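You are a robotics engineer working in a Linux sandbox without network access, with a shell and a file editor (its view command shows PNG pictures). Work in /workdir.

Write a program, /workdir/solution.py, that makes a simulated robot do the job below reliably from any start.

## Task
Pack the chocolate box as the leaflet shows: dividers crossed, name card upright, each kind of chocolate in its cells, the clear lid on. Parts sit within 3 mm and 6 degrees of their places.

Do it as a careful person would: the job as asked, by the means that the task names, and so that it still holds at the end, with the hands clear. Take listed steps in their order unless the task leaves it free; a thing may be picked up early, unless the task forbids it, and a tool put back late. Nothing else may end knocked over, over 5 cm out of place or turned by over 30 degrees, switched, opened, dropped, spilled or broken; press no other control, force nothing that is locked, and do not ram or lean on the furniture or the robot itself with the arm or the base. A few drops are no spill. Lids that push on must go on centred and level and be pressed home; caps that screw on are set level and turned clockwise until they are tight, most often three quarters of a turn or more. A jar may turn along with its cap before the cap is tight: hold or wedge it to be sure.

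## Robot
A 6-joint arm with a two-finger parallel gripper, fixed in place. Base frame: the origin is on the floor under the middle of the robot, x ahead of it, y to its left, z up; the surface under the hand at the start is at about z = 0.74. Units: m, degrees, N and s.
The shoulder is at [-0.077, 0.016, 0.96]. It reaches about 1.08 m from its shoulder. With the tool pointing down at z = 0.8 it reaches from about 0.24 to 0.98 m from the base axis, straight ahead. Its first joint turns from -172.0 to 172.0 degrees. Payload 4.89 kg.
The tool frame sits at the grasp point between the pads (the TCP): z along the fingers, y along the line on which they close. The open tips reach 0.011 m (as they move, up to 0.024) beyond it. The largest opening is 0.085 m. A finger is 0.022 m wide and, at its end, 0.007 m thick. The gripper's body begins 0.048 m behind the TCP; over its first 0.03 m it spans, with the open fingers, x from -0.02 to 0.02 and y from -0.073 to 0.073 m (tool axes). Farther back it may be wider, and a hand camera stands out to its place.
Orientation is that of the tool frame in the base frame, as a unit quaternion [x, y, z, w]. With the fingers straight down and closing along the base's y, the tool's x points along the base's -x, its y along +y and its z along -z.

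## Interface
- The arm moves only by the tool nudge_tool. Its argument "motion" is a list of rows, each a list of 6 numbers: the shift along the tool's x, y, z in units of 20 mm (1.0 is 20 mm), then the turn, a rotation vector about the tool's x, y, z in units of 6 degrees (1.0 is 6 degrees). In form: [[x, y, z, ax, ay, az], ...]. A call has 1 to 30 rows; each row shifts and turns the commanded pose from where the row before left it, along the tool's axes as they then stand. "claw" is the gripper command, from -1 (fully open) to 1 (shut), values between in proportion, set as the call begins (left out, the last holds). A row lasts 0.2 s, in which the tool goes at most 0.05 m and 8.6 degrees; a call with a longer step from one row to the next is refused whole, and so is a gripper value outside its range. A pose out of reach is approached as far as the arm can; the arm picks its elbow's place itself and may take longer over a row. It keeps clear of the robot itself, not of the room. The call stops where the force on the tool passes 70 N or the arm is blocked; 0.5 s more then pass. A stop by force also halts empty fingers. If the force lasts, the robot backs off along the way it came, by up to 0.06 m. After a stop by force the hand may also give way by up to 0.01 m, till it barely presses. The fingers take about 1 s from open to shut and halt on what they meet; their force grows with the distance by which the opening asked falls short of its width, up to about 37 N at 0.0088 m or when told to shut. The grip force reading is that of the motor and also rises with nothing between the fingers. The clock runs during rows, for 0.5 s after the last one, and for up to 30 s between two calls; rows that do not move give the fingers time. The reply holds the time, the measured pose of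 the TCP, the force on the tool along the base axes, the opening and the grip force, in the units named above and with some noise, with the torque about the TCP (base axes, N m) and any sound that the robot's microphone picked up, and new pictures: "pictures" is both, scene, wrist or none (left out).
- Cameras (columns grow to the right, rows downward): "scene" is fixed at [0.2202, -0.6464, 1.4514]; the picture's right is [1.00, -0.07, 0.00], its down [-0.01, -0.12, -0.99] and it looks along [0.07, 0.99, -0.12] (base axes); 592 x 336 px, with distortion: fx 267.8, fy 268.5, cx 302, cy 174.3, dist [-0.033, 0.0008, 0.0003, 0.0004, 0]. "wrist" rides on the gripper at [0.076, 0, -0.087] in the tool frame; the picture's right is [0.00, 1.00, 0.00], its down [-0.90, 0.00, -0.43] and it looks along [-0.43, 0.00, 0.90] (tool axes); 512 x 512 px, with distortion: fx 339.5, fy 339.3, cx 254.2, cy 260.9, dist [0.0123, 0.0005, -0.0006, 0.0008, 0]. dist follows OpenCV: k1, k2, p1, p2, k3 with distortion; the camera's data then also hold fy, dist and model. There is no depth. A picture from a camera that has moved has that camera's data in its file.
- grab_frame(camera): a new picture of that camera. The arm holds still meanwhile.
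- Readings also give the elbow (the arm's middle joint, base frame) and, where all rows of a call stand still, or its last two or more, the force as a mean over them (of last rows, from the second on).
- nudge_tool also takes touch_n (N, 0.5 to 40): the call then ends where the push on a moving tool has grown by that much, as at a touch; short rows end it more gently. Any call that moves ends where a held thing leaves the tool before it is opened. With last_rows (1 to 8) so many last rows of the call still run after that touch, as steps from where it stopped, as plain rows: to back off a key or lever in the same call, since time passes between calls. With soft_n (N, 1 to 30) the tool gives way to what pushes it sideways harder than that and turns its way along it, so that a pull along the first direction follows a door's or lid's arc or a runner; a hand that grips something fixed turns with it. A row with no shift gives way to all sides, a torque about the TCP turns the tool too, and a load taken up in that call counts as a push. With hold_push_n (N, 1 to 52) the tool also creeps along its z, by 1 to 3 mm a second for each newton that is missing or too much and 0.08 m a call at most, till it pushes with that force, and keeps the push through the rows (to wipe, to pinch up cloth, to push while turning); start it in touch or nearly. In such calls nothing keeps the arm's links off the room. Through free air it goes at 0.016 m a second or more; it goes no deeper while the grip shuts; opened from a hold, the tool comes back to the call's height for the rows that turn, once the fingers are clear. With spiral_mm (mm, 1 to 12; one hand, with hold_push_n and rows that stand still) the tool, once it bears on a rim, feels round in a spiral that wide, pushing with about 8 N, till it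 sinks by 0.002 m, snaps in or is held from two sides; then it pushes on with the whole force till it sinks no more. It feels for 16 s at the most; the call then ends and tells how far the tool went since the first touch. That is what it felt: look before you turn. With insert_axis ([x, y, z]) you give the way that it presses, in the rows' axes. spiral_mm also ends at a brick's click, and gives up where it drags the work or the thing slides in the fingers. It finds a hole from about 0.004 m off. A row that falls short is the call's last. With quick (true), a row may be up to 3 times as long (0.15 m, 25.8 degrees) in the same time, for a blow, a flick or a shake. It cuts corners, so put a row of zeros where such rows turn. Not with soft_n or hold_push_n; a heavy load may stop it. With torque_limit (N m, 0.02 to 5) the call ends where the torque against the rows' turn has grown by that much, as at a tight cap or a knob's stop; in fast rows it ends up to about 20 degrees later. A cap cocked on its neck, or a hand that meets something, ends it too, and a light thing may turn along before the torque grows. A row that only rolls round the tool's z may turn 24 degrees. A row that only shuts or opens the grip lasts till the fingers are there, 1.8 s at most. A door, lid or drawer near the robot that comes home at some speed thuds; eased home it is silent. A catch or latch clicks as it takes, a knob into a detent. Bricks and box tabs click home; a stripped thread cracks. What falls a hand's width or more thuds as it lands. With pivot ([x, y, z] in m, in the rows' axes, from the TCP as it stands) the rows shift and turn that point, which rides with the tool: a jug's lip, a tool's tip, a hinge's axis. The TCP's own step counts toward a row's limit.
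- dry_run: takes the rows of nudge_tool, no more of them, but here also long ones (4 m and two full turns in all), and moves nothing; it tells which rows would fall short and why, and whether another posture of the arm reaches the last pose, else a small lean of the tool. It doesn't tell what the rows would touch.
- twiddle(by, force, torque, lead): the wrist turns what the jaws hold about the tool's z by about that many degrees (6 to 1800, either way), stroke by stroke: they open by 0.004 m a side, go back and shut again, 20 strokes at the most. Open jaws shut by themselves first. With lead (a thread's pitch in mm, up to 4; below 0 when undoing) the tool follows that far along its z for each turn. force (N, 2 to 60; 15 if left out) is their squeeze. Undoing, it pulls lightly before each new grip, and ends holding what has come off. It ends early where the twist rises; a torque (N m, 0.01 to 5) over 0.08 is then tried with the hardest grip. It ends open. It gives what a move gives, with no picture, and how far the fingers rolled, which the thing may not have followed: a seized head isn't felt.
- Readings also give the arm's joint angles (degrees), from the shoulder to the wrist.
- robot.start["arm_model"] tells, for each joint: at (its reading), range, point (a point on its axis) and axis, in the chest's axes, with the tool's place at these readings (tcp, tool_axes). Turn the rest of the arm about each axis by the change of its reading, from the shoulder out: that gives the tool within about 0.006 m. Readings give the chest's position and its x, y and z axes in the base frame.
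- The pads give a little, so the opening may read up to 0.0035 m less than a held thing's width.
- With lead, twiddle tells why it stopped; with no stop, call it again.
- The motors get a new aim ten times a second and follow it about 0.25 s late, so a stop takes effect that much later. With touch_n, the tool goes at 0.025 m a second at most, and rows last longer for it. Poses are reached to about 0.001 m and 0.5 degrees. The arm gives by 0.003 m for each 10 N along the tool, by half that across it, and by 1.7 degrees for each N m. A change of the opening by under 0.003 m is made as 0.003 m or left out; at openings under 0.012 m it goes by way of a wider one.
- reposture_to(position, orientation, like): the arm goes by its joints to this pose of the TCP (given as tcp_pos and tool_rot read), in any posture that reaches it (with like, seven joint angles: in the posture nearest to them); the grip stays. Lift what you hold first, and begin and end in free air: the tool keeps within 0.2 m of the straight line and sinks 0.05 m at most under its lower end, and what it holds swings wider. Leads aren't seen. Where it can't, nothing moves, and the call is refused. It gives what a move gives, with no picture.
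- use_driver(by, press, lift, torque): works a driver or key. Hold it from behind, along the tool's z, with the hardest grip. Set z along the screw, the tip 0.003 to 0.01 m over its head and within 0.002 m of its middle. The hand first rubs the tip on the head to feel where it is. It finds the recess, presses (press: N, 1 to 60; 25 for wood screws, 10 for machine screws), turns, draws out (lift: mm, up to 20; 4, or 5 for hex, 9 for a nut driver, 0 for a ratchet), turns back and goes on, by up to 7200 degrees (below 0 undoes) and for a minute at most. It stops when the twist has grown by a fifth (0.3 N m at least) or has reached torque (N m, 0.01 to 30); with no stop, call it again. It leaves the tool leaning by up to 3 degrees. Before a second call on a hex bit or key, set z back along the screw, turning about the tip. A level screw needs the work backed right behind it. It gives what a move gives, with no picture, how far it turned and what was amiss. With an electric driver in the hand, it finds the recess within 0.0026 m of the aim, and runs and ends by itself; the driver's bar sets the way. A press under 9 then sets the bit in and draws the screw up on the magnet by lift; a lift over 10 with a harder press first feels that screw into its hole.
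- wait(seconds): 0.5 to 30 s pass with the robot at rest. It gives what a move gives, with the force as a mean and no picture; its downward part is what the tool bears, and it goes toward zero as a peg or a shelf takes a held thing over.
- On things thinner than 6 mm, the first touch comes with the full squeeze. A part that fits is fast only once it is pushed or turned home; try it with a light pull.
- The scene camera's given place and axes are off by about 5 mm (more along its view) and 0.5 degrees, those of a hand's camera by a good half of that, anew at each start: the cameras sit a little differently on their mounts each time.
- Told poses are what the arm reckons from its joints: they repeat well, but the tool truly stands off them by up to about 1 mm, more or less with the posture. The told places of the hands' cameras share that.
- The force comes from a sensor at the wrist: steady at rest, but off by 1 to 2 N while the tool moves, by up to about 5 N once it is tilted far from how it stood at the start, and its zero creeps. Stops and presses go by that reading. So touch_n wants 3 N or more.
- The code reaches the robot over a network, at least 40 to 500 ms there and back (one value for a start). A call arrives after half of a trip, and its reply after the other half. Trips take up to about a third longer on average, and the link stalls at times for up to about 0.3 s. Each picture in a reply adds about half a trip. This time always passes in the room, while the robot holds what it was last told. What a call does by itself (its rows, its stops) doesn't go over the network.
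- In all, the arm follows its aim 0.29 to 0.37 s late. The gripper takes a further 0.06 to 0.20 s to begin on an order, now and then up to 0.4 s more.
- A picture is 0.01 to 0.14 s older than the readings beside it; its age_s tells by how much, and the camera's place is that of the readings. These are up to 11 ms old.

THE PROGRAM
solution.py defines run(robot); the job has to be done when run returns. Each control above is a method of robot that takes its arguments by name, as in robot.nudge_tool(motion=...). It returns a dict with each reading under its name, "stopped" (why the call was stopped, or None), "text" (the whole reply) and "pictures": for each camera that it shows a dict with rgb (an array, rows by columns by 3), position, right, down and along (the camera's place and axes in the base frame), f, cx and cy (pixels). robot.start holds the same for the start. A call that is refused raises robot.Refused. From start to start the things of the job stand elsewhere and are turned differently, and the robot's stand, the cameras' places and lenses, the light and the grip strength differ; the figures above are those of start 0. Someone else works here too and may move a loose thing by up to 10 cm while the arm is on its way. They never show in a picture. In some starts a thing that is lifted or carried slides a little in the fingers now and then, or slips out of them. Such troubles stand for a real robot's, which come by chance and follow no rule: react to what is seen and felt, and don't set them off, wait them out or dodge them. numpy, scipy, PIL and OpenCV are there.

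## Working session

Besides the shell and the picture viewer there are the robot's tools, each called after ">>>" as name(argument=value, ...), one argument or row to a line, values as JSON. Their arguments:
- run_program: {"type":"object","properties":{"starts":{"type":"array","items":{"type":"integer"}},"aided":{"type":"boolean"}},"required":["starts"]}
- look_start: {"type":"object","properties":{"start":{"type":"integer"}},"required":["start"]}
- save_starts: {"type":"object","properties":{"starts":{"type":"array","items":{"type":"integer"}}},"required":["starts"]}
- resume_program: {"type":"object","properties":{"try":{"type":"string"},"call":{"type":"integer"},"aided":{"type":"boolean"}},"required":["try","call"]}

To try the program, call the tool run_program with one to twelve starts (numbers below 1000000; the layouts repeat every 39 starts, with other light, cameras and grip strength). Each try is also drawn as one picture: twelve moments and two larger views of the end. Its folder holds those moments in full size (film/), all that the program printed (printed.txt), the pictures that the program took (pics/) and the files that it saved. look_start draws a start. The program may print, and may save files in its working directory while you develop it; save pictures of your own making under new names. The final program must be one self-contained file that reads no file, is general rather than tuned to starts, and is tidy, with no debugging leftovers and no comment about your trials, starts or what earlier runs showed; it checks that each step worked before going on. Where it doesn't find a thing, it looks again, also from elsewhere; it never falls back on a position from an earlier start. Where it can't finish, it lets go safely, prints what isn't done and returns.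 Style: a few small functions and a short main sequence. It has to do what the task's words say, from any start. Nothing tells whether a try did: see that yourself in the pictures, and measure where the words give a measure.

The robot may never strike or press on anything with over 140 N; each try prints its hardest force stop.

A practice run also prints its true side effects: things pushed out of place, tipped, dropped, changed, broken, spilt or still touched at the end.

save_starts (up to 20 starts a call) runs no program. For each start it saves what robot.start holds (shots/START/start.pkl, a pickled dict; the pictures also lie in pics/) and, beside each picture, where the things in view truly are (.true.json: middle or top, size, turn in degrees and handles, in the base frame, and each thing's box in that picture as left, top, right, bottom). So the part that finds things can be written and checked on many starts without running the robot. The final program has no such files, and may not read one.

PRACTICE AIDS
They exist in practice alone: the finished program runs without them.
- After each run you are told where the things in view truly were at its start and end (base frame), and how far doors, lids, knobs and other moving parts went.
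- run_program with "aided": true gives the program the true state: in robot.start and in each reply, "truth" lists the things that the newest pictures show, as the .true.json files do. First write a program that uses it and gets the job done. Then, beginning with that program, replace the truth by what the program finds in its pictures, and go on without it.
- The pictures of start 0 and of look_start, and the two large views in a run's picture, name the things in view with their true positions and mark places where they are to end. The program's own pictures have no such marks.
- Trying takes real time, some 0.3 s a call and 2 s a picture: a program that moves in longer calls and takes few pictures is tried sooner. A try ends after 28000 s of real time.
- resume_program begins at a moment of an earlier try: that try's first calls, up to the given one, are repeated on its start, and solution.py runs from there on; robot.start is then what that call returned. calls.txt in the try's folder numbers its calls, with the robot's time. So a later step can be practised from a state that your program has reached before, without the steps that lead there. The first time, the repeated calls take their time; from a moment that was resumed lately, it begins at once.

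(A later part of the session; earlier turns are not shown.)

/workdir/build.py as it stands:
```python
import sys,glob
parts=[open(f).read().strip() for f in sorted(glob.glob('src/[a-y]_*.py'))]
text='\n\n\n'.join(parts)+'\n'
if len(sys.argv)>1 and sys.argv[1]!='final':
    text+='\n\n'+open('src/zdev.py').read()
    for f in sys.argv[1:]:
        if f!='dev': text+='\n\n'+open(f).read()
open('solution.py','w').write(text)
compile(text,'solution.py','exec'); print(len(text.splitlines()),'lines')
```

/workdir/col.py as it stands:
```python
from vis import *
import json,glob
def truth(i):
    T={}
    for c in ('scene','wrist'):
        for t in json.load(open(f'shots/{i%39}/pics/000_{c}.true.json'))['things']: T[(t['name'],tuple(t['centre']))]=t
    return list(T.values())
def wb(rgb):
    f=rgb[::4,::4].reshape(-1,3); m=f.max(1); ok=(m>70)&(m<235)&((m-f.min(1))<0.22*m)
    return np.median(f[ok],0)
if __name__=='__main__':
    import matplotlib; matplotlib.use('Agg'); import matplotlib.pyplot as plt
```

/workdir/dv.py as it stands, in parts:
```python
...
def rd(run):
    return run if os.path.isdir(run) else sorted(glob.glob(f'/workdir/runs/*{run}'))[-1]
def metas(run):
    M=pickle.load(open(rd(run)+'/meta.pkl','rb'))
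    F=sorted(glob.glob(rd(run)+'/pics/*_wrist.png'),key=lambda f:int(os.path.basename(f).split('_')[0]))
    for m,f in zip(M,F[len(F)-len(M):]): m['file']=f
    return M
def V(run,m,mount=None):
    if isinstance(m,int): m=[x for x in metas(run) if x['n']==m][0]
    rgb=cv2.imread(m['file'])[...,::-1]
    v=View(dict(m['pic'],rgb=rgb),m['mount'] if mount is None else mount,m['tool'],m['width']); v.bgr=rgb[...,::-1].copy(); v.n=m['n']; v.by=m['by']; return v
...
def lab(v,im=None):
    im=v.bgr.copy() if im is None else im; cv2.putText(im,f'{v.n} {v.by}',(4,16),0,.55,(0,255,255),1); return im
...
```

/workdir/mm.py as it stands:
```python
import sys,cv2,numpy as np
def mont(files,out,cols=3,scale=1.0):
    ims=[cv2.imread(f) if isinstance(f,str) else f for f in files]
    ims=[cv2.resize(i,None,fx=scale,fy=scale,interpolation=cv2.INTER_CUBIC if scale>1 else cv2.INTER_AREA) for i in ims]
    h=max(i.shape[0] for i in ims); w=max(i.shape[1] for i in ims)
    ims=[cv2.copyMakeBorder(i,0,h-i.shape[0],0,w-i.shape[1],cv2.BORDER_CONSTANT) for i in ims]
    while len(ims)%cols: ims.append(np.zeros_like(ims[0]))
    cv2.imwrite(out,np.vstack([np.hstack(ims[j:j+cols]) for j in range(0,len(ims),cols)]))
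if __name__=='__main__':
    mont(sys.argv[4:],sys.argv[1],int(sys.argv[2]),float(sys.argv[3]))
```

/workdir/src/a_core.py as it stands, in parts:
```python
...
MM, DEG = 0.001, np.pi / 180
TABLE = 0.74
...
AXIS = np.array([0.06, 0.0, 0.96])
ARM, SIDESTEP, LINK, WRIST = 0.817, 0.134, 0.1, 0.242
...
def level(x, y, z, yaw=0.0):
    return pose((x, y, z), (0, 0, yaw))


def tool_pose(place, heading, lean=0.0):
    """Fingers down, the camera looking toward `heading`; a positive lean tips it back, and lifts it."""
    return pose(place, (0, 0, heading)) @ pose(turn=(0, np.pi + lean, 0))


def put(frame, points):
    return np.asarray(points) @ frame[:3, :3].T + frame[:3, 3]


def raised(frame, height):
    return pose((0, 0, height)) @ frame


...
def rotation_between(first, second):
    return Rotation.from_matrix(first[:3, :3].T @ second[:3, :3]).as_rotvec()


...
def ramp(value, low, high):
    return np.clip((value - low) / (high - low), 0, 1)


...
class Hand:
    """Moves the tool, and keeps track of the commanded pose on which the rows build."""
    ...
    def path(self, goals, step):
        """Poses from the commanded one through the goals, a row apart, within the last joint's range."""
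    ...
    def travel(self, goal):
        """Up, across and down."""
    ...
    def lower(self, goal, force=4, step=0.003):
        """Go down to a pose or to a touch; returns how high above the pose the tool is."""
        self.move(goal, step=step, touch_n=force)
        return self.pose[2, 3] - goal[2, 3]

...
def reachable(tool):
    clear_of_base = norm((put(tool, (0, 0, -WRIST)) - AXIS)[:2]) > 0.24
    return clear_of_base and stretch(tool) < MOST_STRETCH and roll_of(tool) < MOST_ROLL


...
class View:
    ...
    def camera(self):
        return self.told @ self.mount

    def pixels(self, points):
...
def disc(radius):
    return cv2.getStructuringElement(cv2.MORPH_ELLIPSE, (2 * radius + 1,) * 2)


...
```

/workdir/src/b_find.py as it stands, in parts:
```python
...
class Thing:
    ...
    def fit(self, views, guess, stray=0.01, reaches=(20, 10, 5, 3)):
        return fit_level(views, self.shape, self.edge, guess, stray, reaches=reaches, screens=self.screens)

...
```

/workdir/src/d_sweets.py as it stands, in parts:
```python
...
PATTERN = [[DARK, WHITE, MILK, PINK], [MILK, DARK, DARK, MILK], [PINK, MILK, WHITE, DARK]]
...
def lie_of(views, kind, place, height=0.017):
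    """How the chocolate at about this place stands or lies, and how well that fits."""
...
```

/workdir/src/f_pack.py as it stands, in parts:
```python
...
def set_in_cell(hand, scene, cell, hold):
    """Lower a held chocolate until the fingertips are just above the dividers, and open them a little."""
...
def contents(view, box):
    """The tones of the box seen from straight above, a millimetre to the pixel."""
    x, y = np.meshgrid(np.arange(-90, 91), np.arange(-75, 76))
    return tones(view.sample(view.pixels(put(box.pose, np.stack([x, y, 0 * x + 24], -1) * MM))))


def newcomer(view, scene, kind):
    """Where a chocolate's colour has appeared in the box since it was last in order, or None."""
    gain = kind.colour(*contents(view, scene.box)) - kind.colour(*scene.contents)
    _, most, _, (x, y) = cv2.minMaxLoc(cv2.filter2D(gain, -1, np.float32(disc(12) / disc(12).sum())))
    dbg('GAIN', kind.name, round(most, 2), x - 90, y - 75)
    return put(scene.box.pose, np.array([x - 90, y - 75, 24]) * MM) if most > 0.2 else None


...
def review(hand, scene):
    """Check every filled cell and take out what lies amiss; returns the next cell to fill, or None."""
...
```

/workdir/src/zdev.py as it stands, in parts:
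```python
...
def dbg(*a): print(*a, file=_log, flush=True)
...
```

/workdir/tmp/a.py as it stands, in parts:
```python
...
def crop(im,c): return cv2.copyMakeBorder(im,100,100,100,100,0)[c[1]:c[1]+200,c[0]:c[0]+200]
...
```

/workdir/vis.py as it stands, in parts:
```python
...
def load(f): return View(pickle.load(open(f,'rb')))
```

```bash
cd /workdir && grep "look #" runs/021_start119/dev.txt | sed -n 15,34p | awk '{printf "%s ",$2}'; cat > crop.py <<'E'
# python crop.py RUN x y z half(m) cols n...   crops round a place
from dv import *
run=sys.argv[1]; p=np.array(list(map(float,sys.argv[2:5]))); half=float(sys.argv[5]); cols=int(sys.argv[6]); ims=[]
for n in map(int,sys.argv[7:]):
    v=V(run,n); c=v.pixels(p); r=half/norm(v.camera[:3,3]-p)*v.lens[0,0]; S=1500//cols if cols>3 else 420
    k=S/(2*r); im=cv2.warpAffine(v.bgr,np.array([[k,0,S/2-k*c[0]],[0,k,S/2-k*c[1]]]),(S,S),flags=cv2.INTER_CUBIC); ims.append(lab(v,im))
mont(ims,'tmp/m.png',cols,1)
E
python crop.py 021_start119 .105 .54 .752 .1 4 56 58 60 62 87 89 91 93
```

```text
#32 #34 #38 #40 #50 #52 #54 #56 #58 #60 #62 #64 #66 #80 #82 #84 #86 #88 #90 #92 Traceback (most recent call last):
  File "/workdir/crop.py", line 5, in <module>
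    v=V(run,n); c=v.pixels(p); r=half/norm(v.camera[:3,3]-p)*v.lens[0,0]; S=1500//cols if cols>3 else 420
  File "/workdir/dv.py", line 15, in V
    if isinstance(m,int): m=[x for x in metas(run) if x['n']==m][0]
                            ~~~~~~~~~~~~~~~~~~~~~~~~~~~~~~~~~~~~^^^
IndexError: list index out of range
```

View /workdir/tmp/m.png

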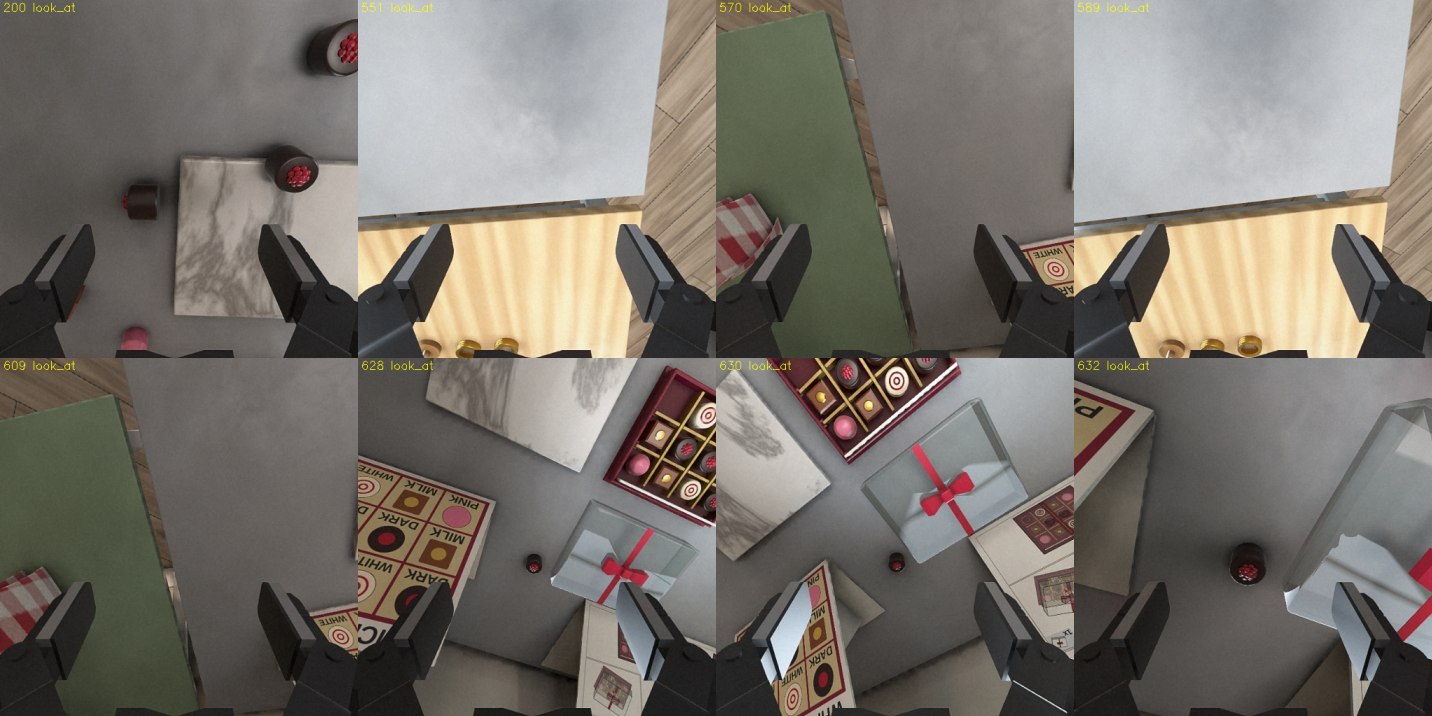

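```bash
cd /workdir && rm tmp/m.png; sed -i '2a if os.path.exists("tmp/m.png"): os.remove("tmp/m.png")' crop.py; python crop.py 021_start119 .105 .54 .752 .1 4 58 60 62 64 88 90 92 94
```

```text
(no output)
```

View /workdir/tmp/m.png

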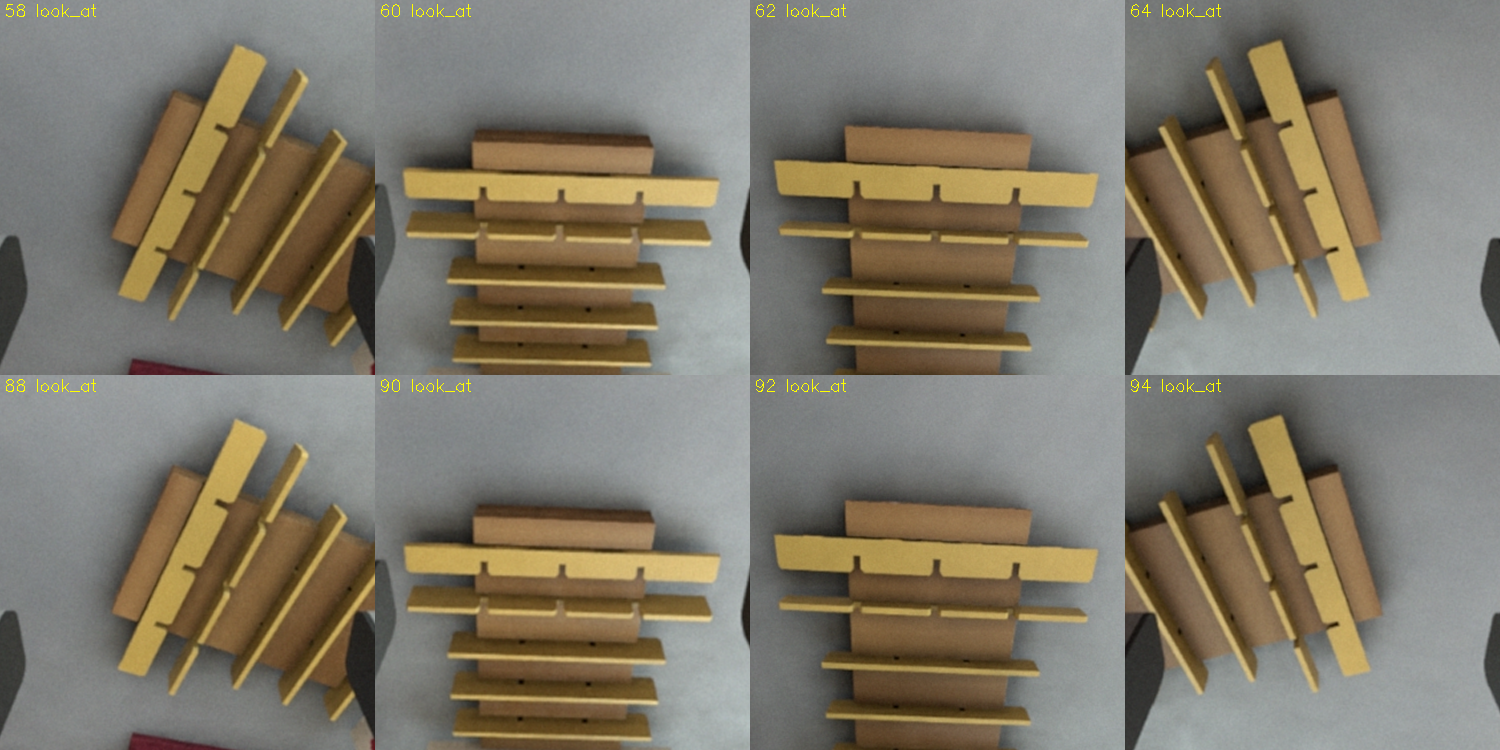

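```bash
cd /workdir && cat > sh.sh <<'E'
#!/bin/bash
# sh.sh RUN pattern nth before after width
f=$(ls -d runs/*$1)/dev.txt
grep -v "^ fit(\|^ seek\|^ track\|claw': -1.0\|free_hand\|^CELL.* 0\.[7-9][0-9]*$\|^CELL.* 1.0$" $f | sed 's/nudge_tool//; s/np.float64//g; s/; the commanded.*//; s/the force on the tool changed by as much as was asked/TOUCH/; s/ STOP None \[\]//; s/ \[[0-9.]*s\]$//' | awk '/look #/{l=l" "$2; next}{if(l)print "look"l; l=""; print}' > tmp/sh.txt
n=$(grep -n -- "$2" tmp/sh.txt | sed -n ${3:-1}p | cut -d: -f1)
sed -n $((n-${4:-5})),$((n+${5:-10}))p tmp/sh.txt | cut -c1-${6:-190}
E
chmod +x sh.sh; ./sh.sh 021_start103 "not between" 1 22 8; echo =========; ./sh.sh 021_start124 "DROP" 1 0 42
```

```text
   #497  {'claw': 0.247} tcp [0.7589, 0.506, 0.8197] F [0.3, -0.9, -0.5] w 0.0321 g 0.1
look #500
   #502  {'touch_n': 4} tcp [0.7713, 0.5103, 0.7757] F [-0.2, -0.7, -0.2] w 0.0321 g 0.1
 lower(., [771.7, 510.3, 776.8] yaw -123.27 tilt 180.0) -> -0.0011
   #503  {'claw': 1.0} tcp [0.7714, 0.5103, 0.776] F [0.0, -0.4, 0.4] w 0.0244 g 43.8
 pick_chocolate(., ., milk chocolate, [771.9, 510.6, 739.9] yaw -33.27 tilt 0.0, [771.9, 510.6, 776.8] yaw -123.27 tilt 180.0, [0.0, 0.0, 36.9] yaw 180.00 tilt 180.0) -> [-0.1, 0.0, 36.1] ya
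DROP at [566.0, 488.1, 855.0] yaw -125.46 tilt 180.0
   #507  {'claw': 0.144} tcp [0.5657, 0.4881, 0.855] F [0.5, -0.8, -0.5] w 0.0364 g 0.1
   #508  {'claw': 1.0} tcp [0.5657, 0.4881, 0.855] F [0.4, -0.6, -0.5] w 0.0 g 31.8
 set_in_cell TROUBLE it slipped out of the fingers
look #514
CELL milk chocolate [-20.0, -44.0] [0.0, 0.0] 0.0
GAIN milk chocolate 0.57 90 15
 newcomer(., ., milk chocolate) -> [0.6212, 0.4633, 0.764]
look #516 #518 #520 #522
 lie_of((., ., .), milk chocolate, [0.6212, 0.4633, 0.764], 0.0180) -> ([631.9, 463.2, 741.3] yaw 44.90 tilt 16.1, 1.0625)
 lie_of((., ., .), milk chocolate, [0.6212, 0.4633, 0.764], 0.0340) -> ([635.0, 460.9, 740.3] yaw 43.88 tilt 0.0, 0.9573)
   #523  {'claw': 0.106} tcp [0.6069, 0.4936, 0.8473] F [0.2, -0.8, -0.2] w 0.0379 g 0.0
   #526  {'touch_n': 4} tcp [0.6344, 0.4617, 0.7869] F [0.4, -0.8, -0.6] w 0.0379 g 0.0
 lower(., [634.3, 461.5, 786.4] yaw 150.00 tilt 180.0) -> 0.0005
   #527  {'claw': 1.0} tcp [0.6343, 0.4615, 0.7865] F [-0.2, -0.6, -0.4] w 0.0 g 35.8 STOP stopped in row 1: the held thing left the tool
   #529  {'claw': 0.812} tcp [0.6343, 0.4616, 0.7867] F [-0.3, -0.8, -0.7] w 0.008 g 0.0
 lift_out TROUBLE the milk chocolate is not between the fingers
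 review TROUBLE the milk chocolate is not between the fingers
look #535
CELL milk chocolate [-20.0, -44.0] [0.0, 0.0] 0.0
GAIN milk chocolate 0.51 90 17
 newcomer(., ., milk chocolate) -> [0.6223, 0.4652, 0.764]
look #537 #539 #541 #543
 lie_of((., ., .), milk chocolate, [0.6223, 0.4652, 0.764], 0.0180) -> ([630.4, 457.5, 755.4] yaw 138.28 tilt 49.2, 0.2862)
 lie_of((., ., .), milk chocolate, [0.6223, 0.4652, 0.764], 0.0340) -> ([637.7, 466.0, 739.3] yaw 53.40 tilt 0.0, 1.0079)
=========
DROP at [484.3, 653.0, 855.1] yaw -108.22 tilt 180.0
   #307  {'claw': 0.106} tcp [0.4849, 0.6526, 0.8554] F [-0.1, 0.0, -0.8] w 0.0384 g 0.0
   #308  {'claw': 1.0} tcp [0.4849, 0.6526, 0.8554] F [0.3, 0.3, -0.7] w 0.0 g 19.0
 set_in_cell TROUBLE it slipped out of the fingers
look #314
CELL dark chocolate [-20.0, -4.0] [1.9, 4.5] 0.19
GAIN dark chocolate 0.24 64 36
 newcomer(., ., dark chocolate) -> [0.4751, 0.6505, 0.764]
look #316 #318 #320 #322
 lie_of((., ., .), dark chocolate, [0.4751, 0.6505, 0.764], 0.0180) -> ([467.3, 645.4, 760.1] yaw 178.23 tilt 50.8, 0.5842)
 lie_of((., ., .), dark chocolate, [0.4751, 0.6505, 0.764], 0.0340) -> ([469.8, 642.1, 773.4] yaw -112.73 tilt 33.2, 0.1986)
   #323  {'claw': 0.106} tcp [0.4526, 0.6751, 0.8472] F [-0.3, -0.3, -0.2] w 0.038 g 0.1
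   #326  {'touch_n': 4} tcp [0.4756, 0.6454, 0.7872] F [-0.6, -0.1, -0.1] w 0.038 g 0.2
 lower(., [475.4, 645.1, 787.1] yaw -90.00 tilt 180.0) -> 0.0001
   #327  {'claw': 1.0} tcp [0.4756, 0.6454, 0.7876] F [-0.6, 0.4, 0.3] w 0.0199 g 23.6
   #331  {'touch_n': 4} tcp [0.3278, 0.4281, 0.7828] F [-0.5, -0.5, 0.1] w 0.0199 g 23.7 STOP stopped in row 12: TOUCH
 lower(., [327.3, 428.0, 757.4] yaw -90.00 tilt 180.0) -> 0.0254
   #332  {'claw': 0.32} tcp [0.3278, 0.4281, 0.7828] F [-0.5, -0.6, -0.2] w 0.0289 g 0.1
 lift_out TROUBLE a dark chocolate lay amiss in the box
 review TROUBLE a dark chocolate lay amiss in the box
look #339
CELL dark chocolate [-20.0, -4.0] [0.0, 4.6] 0.19
GAIN dark chocolate 0.91 60 36
 newcomer(., ., dark chocolate) -> [0.4712, 0.6501, 0.764]
look #341 #343 #345 #347
 lie_of((., ., .), dark chocolate, [0.4712, 0.6501, 0.764], 0.0180) -> ([476.9, 645.2, 763.9] yaw 4.14 tilt 58.5, 0.4987)
 lie_of((., ., .), dark chocolate, [0.4712, 0.6501, 0.764], 0.0340) -> ([471.7, 649.8, 766.1] yaw 0.00 tilt 0.0, 0.1222)
   #348  {'claw': 0.106} tcp [0.4487, 0.6747, 0.8471] F [-0.4, -0.2, -0.2] w 0.038 g 0.1
   #351  {'touch_n': 4} tcp [0.468, 0.6448, 0.7935] F [-0.6, -0.3, 0.5] w 0.038 g 0.0 STOP stopped in row 10: TOUCH
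 lower(., [468.0, 644.6, 789.7] yaw 180.00 tilt 180.0) -> 0.0038
   #353  {'claw': 1.0} tcp [0.4681, 0.6447, 0.7946] F [-0.3, -0.1, -0.3] w 0.0 g 19.8
   #355  {'claw': 0.812} tcp [0.4681, 0.6447, 0.7946] F [-0.2, -0.2, -0.4] w 0.008 g 0.0
 lift_out TROUBLE the dark chocolate is not between the fingers
 review TROUBLE the dark chocolate is not between the fingers
look #361
CELL dark chocolate [-20.0, -4.0] [1.3, 4.2] 0.19
GAIN dark chocolate 0.91 60 36
 newcomer(., ., dark chocolate) -> [0.4712, 0.65, 0.764]
look #363 #365 #367 #369
 lie_of((., ., .), dark chocolate, [0.4712, 0.65, 0.764], 0.0180) -> ([476.8, 645.5, 761.0] yaw 4.47 tilt 56.0, 0.5220)
 lie_of((., ., .), dark chocolate, [0.4712, 0.65, 0.764], 0.0340) -> ([471.9, 649.8, 766.1] yaw -0.00 tilt 0.0, 0.1412)
   #370  {'claw': 0.106} tcp [0.4485, 0.6749, 0.8473] F [0.2, -0.1, -0.4] w 0.038 g 0.1
   #373  {'touch_n': 4} tcp [0.4681, 0.645, 0.7935] F [-0.2, -0.7, 0.5] w 0.038 g 0.2 STOP stopped in row 10: TOUCH
```

```bash
cd /workdir && python crop.py 021_start124 .45 .635 .76 .07 5 314 318 320 322 339 && cp tmp/m.png tmp/a.png && python - <<'E'
import subprocess,cv2,numpy as np
o=subprocess.run("./sh.sh 021_start117 'DROP' 1 0 400 | grep -v 'claw\|touch_n\|lower\|^look\|inspect\|plan_dir\|pick_ch\|set_in_cell(\|review(\|GAIN.* 0.0\|newcomer.*None\|lie_of.*\.), .*\])\s*->\|0.0) -> None'",shell=True,capture_output=True,text=True).stdout
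print('\n'.join(l[:170] for l in o.splitlines()[:60]))
E
```

```text
DROP at [358.5, 649.1, 854.9] yaw -135.01 tilt 136.0
 move_aside TROUBLE it slipped out of the fingers
CELL white chocolate [-20.0, 36.0] [0.0, 0.0] 0.0
GAIN white chocolate 0.92 -14 -8
 newcomer(., ., white chocolate) -> [0.3805, 0.6474, 0.764]
 lie_of((., ., .), white chocolate, [0.3805, 0.6474, 0.764], 0.0180) -> ([371.2, 650.9, 760.1] yaw -1.53 tilt 94.2, 0.8162)
 lie_of((., ., .), white chocolate, [0.3805, 0.6474, 0.764], 0.0340) -> ([371.2, 650.9, 760.2] yaw -1.56 tilt 94.2, 0.8162)
 lift_out TROUBLE a white chocolate lay amiss in the box
 review TROUBLE a white chocolate lay amiss in the box
CELL white chocolate [-20.0, 36.0] [0.0, 0.0] 0.0
 plan_regrip(., white chocolate, [209.1, 581.8, 754.2] yaw -3.62 tilt 91.9, [0.5655, 0.3378, 0.74]) -> (([236.9, 580.0, 770.2] yaw 176.38 tilt 132.1, [6.8, 0.0, 31.4] yaw
 move_aside(., ., white chocolate, [209.1, 581.8, 754.2] yaw -3.62 tilt 91.9) -> .
CELL dark chocolate [20.0, -4.0] [-0.3, -1.0] 0.65
CELL dark chocolate [20.0, -4.0] [-0.3, -1.0] 0.65
 plan_regrip(., pink chocolate, [744.3, 739.6, 746.1] yaw -93.16 tilt 27.9, [0.5755, 0.3628, 0.74]) -> (([743.7, 730.1, 773.4] yaw -93.16 tilt 147.9, [6.5, 0.0, 28.1] yaw
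DROP at [591.3, 416.7, 855.1] yaw -140.52 tilt 134.7
 move_aside TROUBLE it slipped out of the fingers
CELL pink chocolate [-60.0, -44.0] [0.0, 0.0] 0.0
 plan_regrip(., pink chocolate, [481.8, 412.6, 753.2] yaw -177.83 tilt 88.1, [0.2757, 0.5081, 0.74]) -> (([506.3, 413.5, 771.0] yaw -177.83 tilt 135.9, [5.2, 0.0, 29.8] y
 move_aside(., ., pink chocolate, [481.8, 412.6, 753.2] yaw -177.83 tilt 88.1) -> .
 plan_regrip(., milk chocolate, [694.7, 767.3, 740.6] yaw -8.12 tilt 0.0, [0.2757, 0.5081, 0.74]) -> (([693.0, 755.9, 771.9] yaw -98.12 tilt 152.0, [4.6, 0.0, 33.0] yaw 1
 move_aside(., ., milk chocolate, [694.7, 767.3, 740.6] yaw -8.12 tilt 0.0) -> .
CELL milk chocolate [60.0, -4.0] [-0.7, -0.5] 0.64
CELL dark chocolate [60.0, -44.0] [0.1, 0.6] 0.59
CELL milk chocolate [60.0, -4.0] [-0.3, -0.6] 0.57
CELL dark chocolate [60.0, -44.0] [0.1, 0.6] 0.59
CELL dark chocolate [60.0, -44.0] [0.0, 0.4] 0.64
 plan_lid(.) -> ([0.0, 0.0, 63.5] yaw 180.00 tilt 180.0, 0.0160)
 take_lid(., .) -> [-0.2, -0.3, 63.3] yaw -179.99 tilt 180.0
DROP at [408.6, 756.4, 855.0] yaw 176.35 tilt 180.0
 put_lid_on TROUBLE it slipped out of the fingers
 close_box TROUBLE it slipped out of the fingers
 find_fallen(., ., lid [419.7, 829.8, 740.0] yaw 0.12 tilt 0.0, (., ., 0.0500), ((#, #, #, #)), ([0.0, 0.0, 0.0] yaw 0.00 tilt 0.0, [0.0, 0.0, 0.0] yaw 0.00 tilt 12.0, [0
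 plan_lid(.) -> ([0.0, 0.0, 63.5] yaw 180.00 tilt 180.0, 0.0160)
 take_lid(., .) -> [-0.3, -0.4, 63.9] yaw -179.87 tilt 179.8
 recover_lid(., .) -> None
CELL dark chocolate [-60.0, 36.0] [1.0, -1.4] 0.19
CELL dark chocolate [-60.0, 36.0] [1.6, 4.5] 0.19
 lie_of((., ., .), dark chocolate, [0.3424, 0.6981, 0.765], 0.0180) -> ([347.4, 696.2, 753.5] yaw -83.11 tilt 36.0, 0.7053)
 lie_of((., ., .), dark chocolate, [0.3424, 0.6981, 0.765], 0.0340) -> ([348.8, 698.6, 750.8] yaw -66.70 tilt 26.3, 0.6681)
 lift_out TROUBLE the dark chocolate is not between the fingers
 review TROUBLE the dark chocolate is not between the fingers
 close_box TROUBLE the dark chocolate is not between the fingers
GAIN dark chocolate 0.21 -62 40
 newcomer(., ., dark chocolate) -> [0.3409, 0.7025, 0.764]
 lie_of((., ., .), dark chocolate, [0.3409, 0.7025, 0.764], 0.0180) -> ([350.5, 709.1, 750.8] yaw 42.86 tilt 28.2, 0.7028)
 lie_of((., ., .), dark chocolate, [0.3409, 0.7025, 0.764], 0.0340) -> ([349.5, 707.9, 755.1] yaw 31.43 tilt 26.0, 0.6865)
 lift_out TROUBLE the dark chocolate is not between the fingers
 review TROUBLE the dark chocolate is not between the fingers
 close_box TROUBLE the dark chocolate is not between the fingers
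GAIN dark chocolate 0.2 -62 39
 newcomer(., ., dark chocolate) -> [0.3407, 0.7016, 0.764]
 lie_of((., ., .), dark chocolate, [0.3407, 0.7016, 0.764], 0.0180) -> ([350.6, 709.1, 749.9] yaw 41.57 tilt 26.2, 0.7363)
 lie_of((., ., .), dark chocolate, [0.3407, 0.7016, 0.764], 0.0340) -> ([350.0, 707.9, 754.6] yaw 28.31 tilt 25.9, 0.7000)
 lift_out TROUBLE the dark chocolate is not between the fingers
 review TROUBLE the dark chocolate is not between the fingers
 close_box TROUBLE the dark chocolate is not between the fingers
GAIN dark chocolate 0.22 -62 39
 newcomer(., ., dark chocolate) -> [0.3407, 0.7013, 0.764]
 lie_of((., ., .), dark chocolate, [0.3407, 0.7013, 0.764], 0.0180) -> ([350.6, 708.9, 750.9] yaw 38.24 tilt 27.5, 0.7333)<stdin>:2: SyntaxWarning: invalid escape sequence '\|'
```

View /workdir/tmp/a.png

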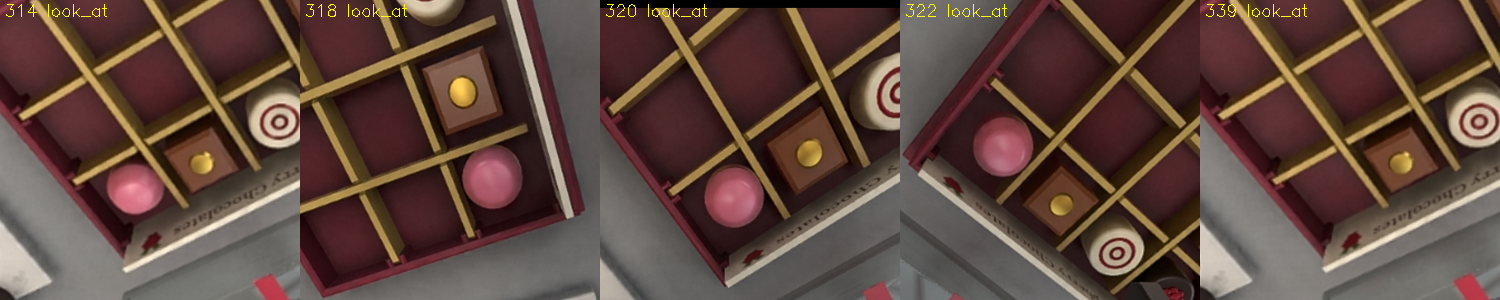

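```bash
cd /workdir && ./sh.sh 021_start117 "lift_out TROUBLE the dark" 1 22 0 170 | grep -v "^CELL"; echo ======; ./sh.sh 021_start120 "plan_lid" 1 0 60 150 | grep -v "claw\|^look\|review\|GAIN\|CELL\|touch_n\|plan_lid\|close_box"|head -30; echo =====;  ./sh.sh 021_start120 "met something beside" 1 12 2 170; ./sh.sh 021_start120 "has moved" 1 6 2 170
```

```text
look #752 #754
   #755  {'touch_n': 5} tcp [0.4061, 0.7688, 0.8171] F [-0.8, -0.6, 0.5] w 0.0281 g 0.1
 lower(., [406.4, 768.9, 816.9] yaw 176.35 tilt 169.2, 5) -> 0.0002
   #756  {'claw': 1.0} tcp [0.4062, 0.7689, 0.8173] F [-0.6, -0.7, 0.7] w 0.0158 g 22.8
look #759
 take_lid(., .) -> [-0.3, -0.4, 63.9] yaw -179.87 tilt 179.8
   #761  {'touch_n': 4} tcp [0.4197, 0.8298, 0.8044] F [-0.8, -0.8, 0.8] w 0.0158 g 22.8 STOP stopped in row 15: TOUCH
 lower(., [419.9, 829.7, 795.9] yaw -179.76 tilt 179.8) -> 0.0085
   #762  {'claw': 0.416} tcp [0.4197, 0.8298, 0.8043] F [-0.7, -0.4, 0.3] w 0.0252 g 0.0
 recover_lid(., .) -> None
look #768 #770
look #772
look #774 #776 #778 #780
 lie_of((., ., .), dark chocolate, [0.3424, 0.6981, 0.765], 0.0180) -> ([347.4, 696.2, 753.5] yaw -83.11 tilt 36.0, 0.7053)
 lie_of((., ., .), dark chocolate, [0.3424, 0.6981, 0.765], 0.0340) -> ([348.8, 698.6, 750.8] yaw -66.70 tilt 26.3, 0.6681)
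   #781  {'claw': 0.106} tcp [0.316, 0.7184, 0.8482] F [-0.7, -0.8, 0.4] w 0.0382 g 0.0
   #784  {'touch_n': 4} tcp [0.3468, 0.7034, 0.7994] F [-0.4, -0.9, 0.9] w 0.0382 g 0.8 STOP stopped in row 9: TOUCH
 lower(., [346.6, 702.4, 786.4] yaw 165.00 tilt 180.0) -> 0.0130
   #786  {'claw': 1.0} tcp [0.3463, 0.7025, 0.8006] F [-0.3, -0.6, 0.0] w 0.0 g 18.8
   #788  {'claw': 0.812} tcp [0.3463, 0.7025, 0.8006] F [-0.5, -0.5, -0.1] w 0.0079 g 0.1
 lift_out TROUBLE the dark chocolate is not between the fingers
======
 lower(., [529.1, 644.1, 803.5] yaw 134.95 tilt 180.0, 5) -> -0.0006
 take_lid(., .) -> [0.2, -0.6, 63.1] yaw -0.06 tilt 179.9
DROP at [407.9, 520.1, 854.9] yaw 134.61 tilt 179.9
 put_lid_on TROUBLE it slipped out of the fingers
 find_fallen(., ., lid [529.1, 644.1, 740.0] yaw 134.95 tilt 0.0, (., ., 0.0500), ((#, #, #, #)), ([0.0, 0.0, 0.0] yaw 0.00 tilt 0.0, [0.0, 0.0, 0.0] 
 lower(., [406.2, 520.8, 808.9] yaw 134.32 tilt 179.1, 5) -> -0.0003
 take_lid(., .) -> [0.1, -0.4, 63.1] yaw 0.09 tilt 179.7
 lower(., [530.3, 644.0, 795.1] yaw 135.17 tilt 179.7) -> 0.0084
 recover_lid(., .) -> None
 lower(., [529.8, 643.7, 803.5] yaw 135.32 tilt 180.0, 5) -> -0.0001
 take_lid(., .) -> [0.6, -0.6, 63.6] yaw 0.12 tilt 179.8
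DROP at [432.5, 544.7, 854.9] yaw 134.86 tilt 179.9
 put_lid_on TROUBLE it slipped out of the fingers
 find_fallen(., ., lid [529.8, 643.7, 740.0] yaw 135.32 tilt 0.0, (., ., 0.0500), ((#, #, #, #)), ([0.0, 0.0, 0.0] yaw 0.00 tilt 0.0, [0.0, 0.0, 0.0] 
 lower(., [437.2, 564.5, 822.0] yaw -46.51 tilt 169.9, 5) -> 0.0001
 take_lid(., .) -> [0.5, 0.2, 63.7] yaw -179.68 tilt 179.9
 lower(., [529.8, 643.2, 795.7] yaw 135.40 tilt 179.9) -> 0.0083
 recover_lid(., .) -> None
=====
 newcomer(., ., milk chocolate) -> None
CELL white chocolate [-20.0, 36.0] [-1.0, 0.3] 0.69
 review(., .) -> .
look #628 #630 #632 #634 #636 #638 #640 #642
 lie_of((., .), milk chocolate, [0.3315, 0.2097, 0.757]) -> ([340.0, 217.8, 751.9] yaw -142.18 tilt 85.9, 1.1926)
 inspect(., ., .) -> [340.0, 217.8, 751.9] yaw -142.18 tilt 85.9
look #644
 plan_regrip(., milk chocolate, [340.0, 217.8, 751.9] yaw -142.18 tilt 85.9, [0.2675, 0.4097, 0.74]) -> (([326.6, 207.0, 775.8] yaw -141.31 tilt 162.1, [-9.0, 0.0, 28.0] 
   #645  {'claw': 0.247} tcp [0.2478, 0.371, 0.9834] F [1.0, 0.0, -1.0] w 0.0323 g 0.1
look #648
   #650  {'touch_n': 4} tcp [0.3261, 0.2071, 0.8257] F [0.0, 0.3, 1.1] w 0.0323 g 0.0
 lower(., [326.8, 207.0, 775.8] yaw -141.31 tilt 162.1) -> 0.0499
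 pick_chocolate TROUBLE the fingers met something beside the milk chocolate
 move_aside TROUBLE the fingers met something beside the milk chocolate
look #655
look #232 #234
 lie_of((., .), white chocolate, [0.6177, 0.1872, 0.757]) -> ([622.6, 188.8, 740.0] yaw 0.00 tilt 0.0, 1.2000)
 inspect(., ., .) -> [622.6, 188.8, 740.0] yaw 0.00 tilt 0.0
 plan_direct(., ., [622.6, 188.8, 740.0] yaw 0.00 tilt 0.0) -> (([622.6, 188.8, 776.9] yaw -180.00 tilt 180.0, [0.0, 0.0, 36.9] yaw 180.00 tilt 180.0), 6.9520)
   #235  {'claw': 0.2} tcp [0.6092, 0.191, 0.8196] F [-0.4, 0.4, -0.1] w 0.034 g 0.0
look #238
 pick_chocolate TROUBLE the white chocolate has moved
look #243
CELL white chocolate [-20.0, 36.0] [0.0, 0.0] 0.0
```

```bash
cd /workdir && cat > tmp/probe.py <<'E'
def TEST(robot):
    hand = Hand(robot); shown = 0
    for way in (40, 0):
      for r in (0.28, 0.32, 0.36, 0.42, 0.5):
        hand.travel(tool_pose(put(level(*AXIS[:2], TABLE, way * DEG), (0.5, 0, 0.3)), way * DEG))
        line = []
        for head in (0, 90, -90, 140):
            for lean in (-45, -20, 0, 20, 45):
                goal = tool_pose(put(level(*AXIS[:2], TABLE, way * DEG), (r, 0, 0.035)), (way + head) * DEG, lean * DEG)
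                poses = hand.path([raised(goal, .1), goal], 0.04)
                poses = poses[:1] + poses[1:][::-1][::2][::-1]
                rows = [[*map(float, (inv(a) @ b)[:3, 3] / 0.02), *map(float, rotation_between(a, b) / (6 * DEG))] for a, b in zip(poses, poses[1:])]
                t = robot.dry_run(motion=rows)['text']
                w = norm((put(goal, (0, 0, -WRIST)) - AXIS)[:2])
                dbg(way, r, head, lean, round(w, 3), reachable(goal), t[:160].replace('\n', ' '))
E
python build.py tmp/probe.py
```

```text
1616 lines
```

>>> run_program(
  starts=[120],
)

```text
start 120: the program ran to its end; ended at 35 s after 210 calls; force stops 0; side effects: none; picture: runs/022_start120/film.png
truly, at the start (base frame, m): chocolate box middle [0.406, 0.519, 0.751], turned -45.0 degrees; long divider middle [0.124, 0.587, 0.756], turned -51.0 degrees; long divider middle [0.149, 0.607, 0.756], turned -51.0 degrees; short divider middle [0.173, 0.628, 0.756], turned -51.0 degrees; short divider middle [0.198, 0.648, 0.756], turned -51.0 degrees; short divider middle [0.223, 0.668, 0.756], turned -51.0 degrees; name card middle [0.248, 0.688, 0.764], turned -51.0 degrees; dark chocolate middle [0.326, 0.606, 0.754], turned 139.0 degrees; dark chocolate middle [0.728, 0.379, 0.754], turned 130.0 degrees; dark chocolate middle [0.62, 0.513, 0.754], turned 103.0 degrees; dark chocolate middle [0.496, 0.185, 0.754], turned -15.0 degrees; milk chocolate middle [0.44, 0.408, 0.752], turned -72.0 degrees; milk chocolate middle [0.624, 0.301, 0.761], turned 0.0 degrees; milk chocolate middle [0.556, 0.136, 0.751], turned 61.0 degrees; milk chocolate middle [0.359, 0.225, 0.751], turned -16.0 degrees; pink chocolate middle [0.239, 0.455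, 0.752], turned -13.0 degrees
truly, at the end (base frame, m): chocolate box middle [0.406, 0.519, 0.751], turned -45.0 degrees; long divider middle [0.124, 0.587, 0.756], turned -51.0 degrees; long divider middle [0.149, 0.607, 0.756], turned -51.0 degrees; short divider middle [0.173, 0.628, 0.756], turned -51.0 degrees; short divider middle [0.198, 0.648, 0.756], turned -51.0 degrees; short divider middle [0.223, 0.668, 0.756], turned -51.0 degrees; name card middle [0.248, 0.688, 0.764], turned -51.0 degrees; dark chocolate middle [0.326, 0.606, 0.754], turned 139.0 degrees; dark chocolate middle [0.728, 0.379, 0.754], turned 130.0 degrees; dark chocolate middle [0.62, 0.513, 0.754], turned 103.0 degrees; dark chocolate middle [0.496, 0.185, 0.754], turned -15.0 degrees; milk chocolate middle [0.44, 0.408, 0.752], turned -72.0 degrees; milk chocolate middle [0.624, 0.301, 0.761], turned 0.0 degrees; milk chocolate middle [0.556, 0.136, 0.751], turned 61.0 degrees; milk chocolate middle [0.359, 0.225, 0.751], turned -16.0 degrees; pink chocolate middle [0.239, 0.455, 0.752], turned -13.0 degrees
```

```bash
cd /workdir && head -3 runs/022_start120/dev.txt; python - <<'E'
import re
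L=[l.split(' ',6) for l in open('runs/022_start120/dev.txt') if re.match(r'\d',l)]
from collections import Counter
print(Counter(re.sub(r'[\d.]+','N',l[6])[:110] for l in L).most_common(8))
for l in sorted(L,key=lambda l:float(l[4])):
    if 'short' in l[6] and 'no row' not in l[6].lower() and l[5]=='True': print(*l[:6],l[6][20:120].strip())
E
./sh.sh 021_start120 "met something beside" 2 5 0 170;  ./sh.sh 021_start120 "met something beside" 3 5 0 170
```

```text
40 0.28 0 -45 0.109 False would fall short: row 3, 4, 5 (row 3: the arm would meet the robot's body; short by 0.044 m and 7.0 degrees; no clear posture reaches the last pose from here; i
40 0.28 0 -20 0.197 False would fall short: row 4, 5 (row 4: the arm would meet the robot's body; short by 0.047 m and 2.0 degrees; another posture of the arm reaches the last pose)
40 0.28 0 0 0.28 True every row is in reach
[('every row is in reach\n', 176), ("would fall short: row N, N, N (row N: the arm would meet the robot's body; short by N m and N degrees; no clea", 10), ("would fall short: row N, N (row N: the arm would meet the robot's body; short by N m and N degrees; another po", 6), ("would fall short: row N (row N: the arm would meet the robot's body; short by N m and N degrees; no clear post", 4), ("would fall short: row N, N (row N: the arm would meet the robot's body; short by N m and N degrees; no clear p", 4)]
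40 0.42 0 -45 0.249 True w 4, 5 (row 4: the arm would meet the robot's body; short by 0.027 m and 3.0 degrees; no clear postu
0 0.42 0 -45 0.249 True w 4, 5 (row 4: the arm would meet the robot's body; short by 0.027 m and 3.0 degrees; no clear postu
40 0.36 140 45 0.254 True w 13, 14 (row 13: the arm would meet the robot's body; short by 0.018 m and 3.0 degrees; no clear po
0 0.36 140 45 0.254 True w 13, 14 (row 13: the arm would meet the robot's body; short by 0.019 m and 3.0 degrees; no clear po
40 0.36 0 -20 0.277 True w 5 (row 5: the arm would meet the robot's body; short by 0.025 m and 0.0 degrees; no clear posture
0 0.36 0 -20 0.277 True w 5 (row 5: the arm would meet the robot's body; short by 0.026 m and 0.0 degrees; no clear posture
   #645  {'claw': 0.247} tcp [0.2478, 0.371, 0.9834] F [1.0, 0.0, -1.0] w 0.0323 g 0.1
look #648
   #650  {'touch_n': 4} tcp [0.3261, 0.2071, 0.8257] F [0.0, 0.3, 1.1] w 0.0323 g 0.0
 lower(., [326.8, 207.0, 775.8] yaw -141.31 tilt 162.1) -> 0.0499
 pick_chocolate TROUBLE the fingers met something beside the milk chocolate
 move_aside TROUBLE the fingers met something beside the milk chocolate
 plan_regrip(., milk chocolate, [340.1, 218.0, 751.6] yaw -142.38 tilt 85.8, [0.2675, 0.4097, 0.74]) -> (([326.7, 207.3, 775.6] yaw -141.31 tilt 162.2, [-9.0, 0.0, 28.0] 
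   #662  {'claw': 0.247} tcp [0.2479, 0.3701, 0.9834] F [0.4, 0.1, -0.8] w 0.0315 g 0.1
look #665
   #667  {'touch_n': 4} tcp [0.3263, 0.208, 0.8236] F [0.1, -0.9, 1.0] w 0.0319 g 0.0
 lower(., [327.0, 207.3, 775.6] yaw -141.31 tilt 162.2) -> 0.0480
 pick_chocolate TROUBLE the fingers met something beside the milk chocolate
```

```bash
cd /workdir && cat > gain.py <<'E'
from dv import *
import re
def reviews(run):
    """(view, box pose) for each look that precedes a CELL line"""
    out=[];n=None;box=None;done=None
    for l in open(rd(run)+'/dev.txt'):
        if m:=re.match(r'  look #(\d+)',l): n=int(m[1])
        if m:=re.match(r' seek\(., box \[([-\d.]+), ([-\d.]+), [-\d.]+\] yaw ([-\d.]+)',l): box=(n,level(float(m[1])*MM,float(m[2])*MM,TABLE,float(m[3])*DEG))
        if l.startswith('CELL') and box and box[0]==n and done!=n: out.append(box); done=n
    return out
class B: pass
if __name__=='__main__':
    D={}
    for run in sorted(glob.glob('runs/020_*')+glob.glob('runs/021_*')+glob.glob('runs/017_*')):
        M={m['n']:m for m in metas(run)}; D[run]=[]
        for n,p in reviews(run):
            b=B(); b.pose=p; D[run].append((n,np.float16(contents(V(run,M[n]),b))))
    pickle.dump(D,open('tmp/gain.pkl','wb')); print({k[5:]:len(v) for k,v in D.items()})
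E
python gain.py; python - <<'E'
from dv import *
D=pickle.load(open('tmp/gain.pkl','rb'))
X,Y=np.meshgrid(np.arange(-90,91),np.arange(-75,76))
S={k:[] for k in ('floor','dark','milk','pink','white','gold')}
for run,L in D.items():
    if '020' not in run or '120' in run: continue
    first,last=np.float32(L[0][1]),np.float32(L[-1][1])
    for r in range(3):
        for c in range(4):
            d=np.hypot(X+60-40*c,Y-36+40*r)
            S['floor'].append(first[:,d<10].T); S[PATTERN[r][c].name.split()[0]].append(last[:,(d>9)&(d<11)].T)
    S['gold'].append(first[:,(abs(X)<18)&(abs(abs(Y+4)-20)<4)].T)
for k,v in S.items():
    v=np.vstack(v); print(k,[np.round(np.percentile(x,[2,15,50,85,98]),2).tolist() for x in v.T])
E
```

```text
{'017_start100': 14, '017_start102': 13, '017_start103': 14, '017_start104': 13, '017_start108': 13, '017_start111': 13, '017_start112': 19, '017_start113': 13, '017_start114': 14, '017_start115': 14, '017_start116': 14, '017_start117': 13, '020_start100': 14, '020_start103': 14, '020_start117': 14, '020_start118': 14, '020_start119': 15, '020_start120': 39, '020_start121': 19, '020_start122': 14, '020_start123': 14, '020_start124': 14, '020_start125': 14, '020_start126': 14, '021_start103': 39, '021_start117': 24, '021_start118': 21, '021_start119': 0, '021_start120': 37, '021_start124': 35}
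floor [[0.49, 0.56, 0.64, 0.77, 0.97], [-0.18, -0.11, -0.07, -0.03, 0.02], [-1.01, -0.77, -0.59, -0.43, -0.34]]
dark [[0.03, 0.12, 0.23, 0.37, 0.72], [-0.06, -0.01, 0.06, 0.11, 0.17], [-1.16, -1.03, -0.82, -0.47, -0.09]]
milk [[0.27, 0.39, 0.49, 0.52, 0.56], [0.1, 0.23, 0.36, 0.44, 0.51], [-0.39, -0.25, -0.12, -0.01, 0.09]]
pink [[0.22, 0.44, 0.6, 0.7, 0.75], [-0.19, -0.17, -0.14, -0.1, -0.05], [-0.1, 0.07, 0.28, 0.49, 0.66]]
white [[0.03, 0.07, 0.09, 0.24, 0.68], [0.08, 0.11, 0.13, 0.15, 0.22], [-0.26, 0.22, 0.46, 0.55, 0.62]]
gold [[0.14, 0.16, 0.21, 0.51, 0.81], [-0.05, 0.33, 0.49, 0.72, 1.11], [-1.02, -0.64, -0.01, 0.36, 0.44]]
```

```bash
cd /workdir && python - <<'E'
from dv import *
D=pickle.load(open('tmp/gain.pkl','rb'))
def sooty(red,yellow,light): return ramp(red-yellow,.55,.35)*ramp(light,-.2,-.45)*ramp(yellow,.25,.15)
def tawny(red,yellow,light): return ramp(yellow,.06,.18)*ramp(red,.24,.34)*ramp(yellow-red,.15,0)
C=dict(dark=sooty,milk=tawny,pink=rosy,white=pale)
X,Y=np.meshgrid(np.arange(-90,91),np.arange(-75,76)); inside=(abs(X)<82)&(abs(Y)<66)
K=np.float32(disc(12)/disc(12).sum())
for name,col in C.items():
    T=[];F=[]
    for run,L in D.items():
        for (n0,a),(n1,b) in zip(L,L[1:]):
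            g=cv2.filter2D(col(*np.float32(b))-col(*np.float32(a)),-1,K)*inside
            _,most,_,(x,y)=cv2.minMaxLoc(g); x-=90;y-=75
            own=any(np.hypot(x+60-40*c,y-36+40*r)<8 for r in range(3) for c in range(4) if PATTERN[r][c].name.startswith(name))
            if own and most>.3: T.append(most)
            else: F.append((round(most,2),run[5:],n1,x,y))
    print(name,len(T),np.round(np.percentile(T,[0,5,50]),2),sorted(F)[::-1][:7])
E
```

```text
dark 109 [0.3  0.48 0.55] [(0.44, '017_start102', 272, 15, 56), (0.42, '020_start100', 263, 19, 62), (0.4, '021_start103', 270, 18, 62), (0.4, '020_start124', 243, 19, 58), (0.4, '020_start103', 248, 19, 61), (0.37, '021_start124', 244, 19, 58), (0.37, '020_start125', 258, 17, 61)]
milk 109 [0.39 0.51 0.72] [(0.8, '020_start126', 391, 54, -10), (0.79, '017_start104', 411, 54, -10), (0.74, '017_start112', 370, 54, -10), (0.73, '021_start118', 514, 47, -33), (0.46, '017_start116', 347, 16, -11), (0.4, '017_start116', 323, -18, -10), (0.39, '020_start126', 367, 15, -10)]
pink 57 [0.78 0.91 0.96] [(0.33, '021_start120', 1240, -67, -53), (0.23, '021_start124', 314, 51, 33), (0.21, '020_start118', 237, -56, 39), (0.19, '021_start118', 279, -56, 39), (0.18, '021_start117', 768, 61, 29), (0.16, '020_start100', 215, -63, 41), (0.16, '017_start115', 206, -63, 35)]
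white 55 [0.72 0.73 0.81] [(0.99, '021_start117', 281, -14, -3), (0.56, '020_start103', 248, 20, 39), (0.54, '021_start103', 270, 20, 39), (0.53, '017_start103', 243, 21, 39), (0.48, '017_start100', 252, -62, 37), (0.47, '020_start100', 215, -61, 38), (0.43, '017_start100', 370, -61, -3)]
```

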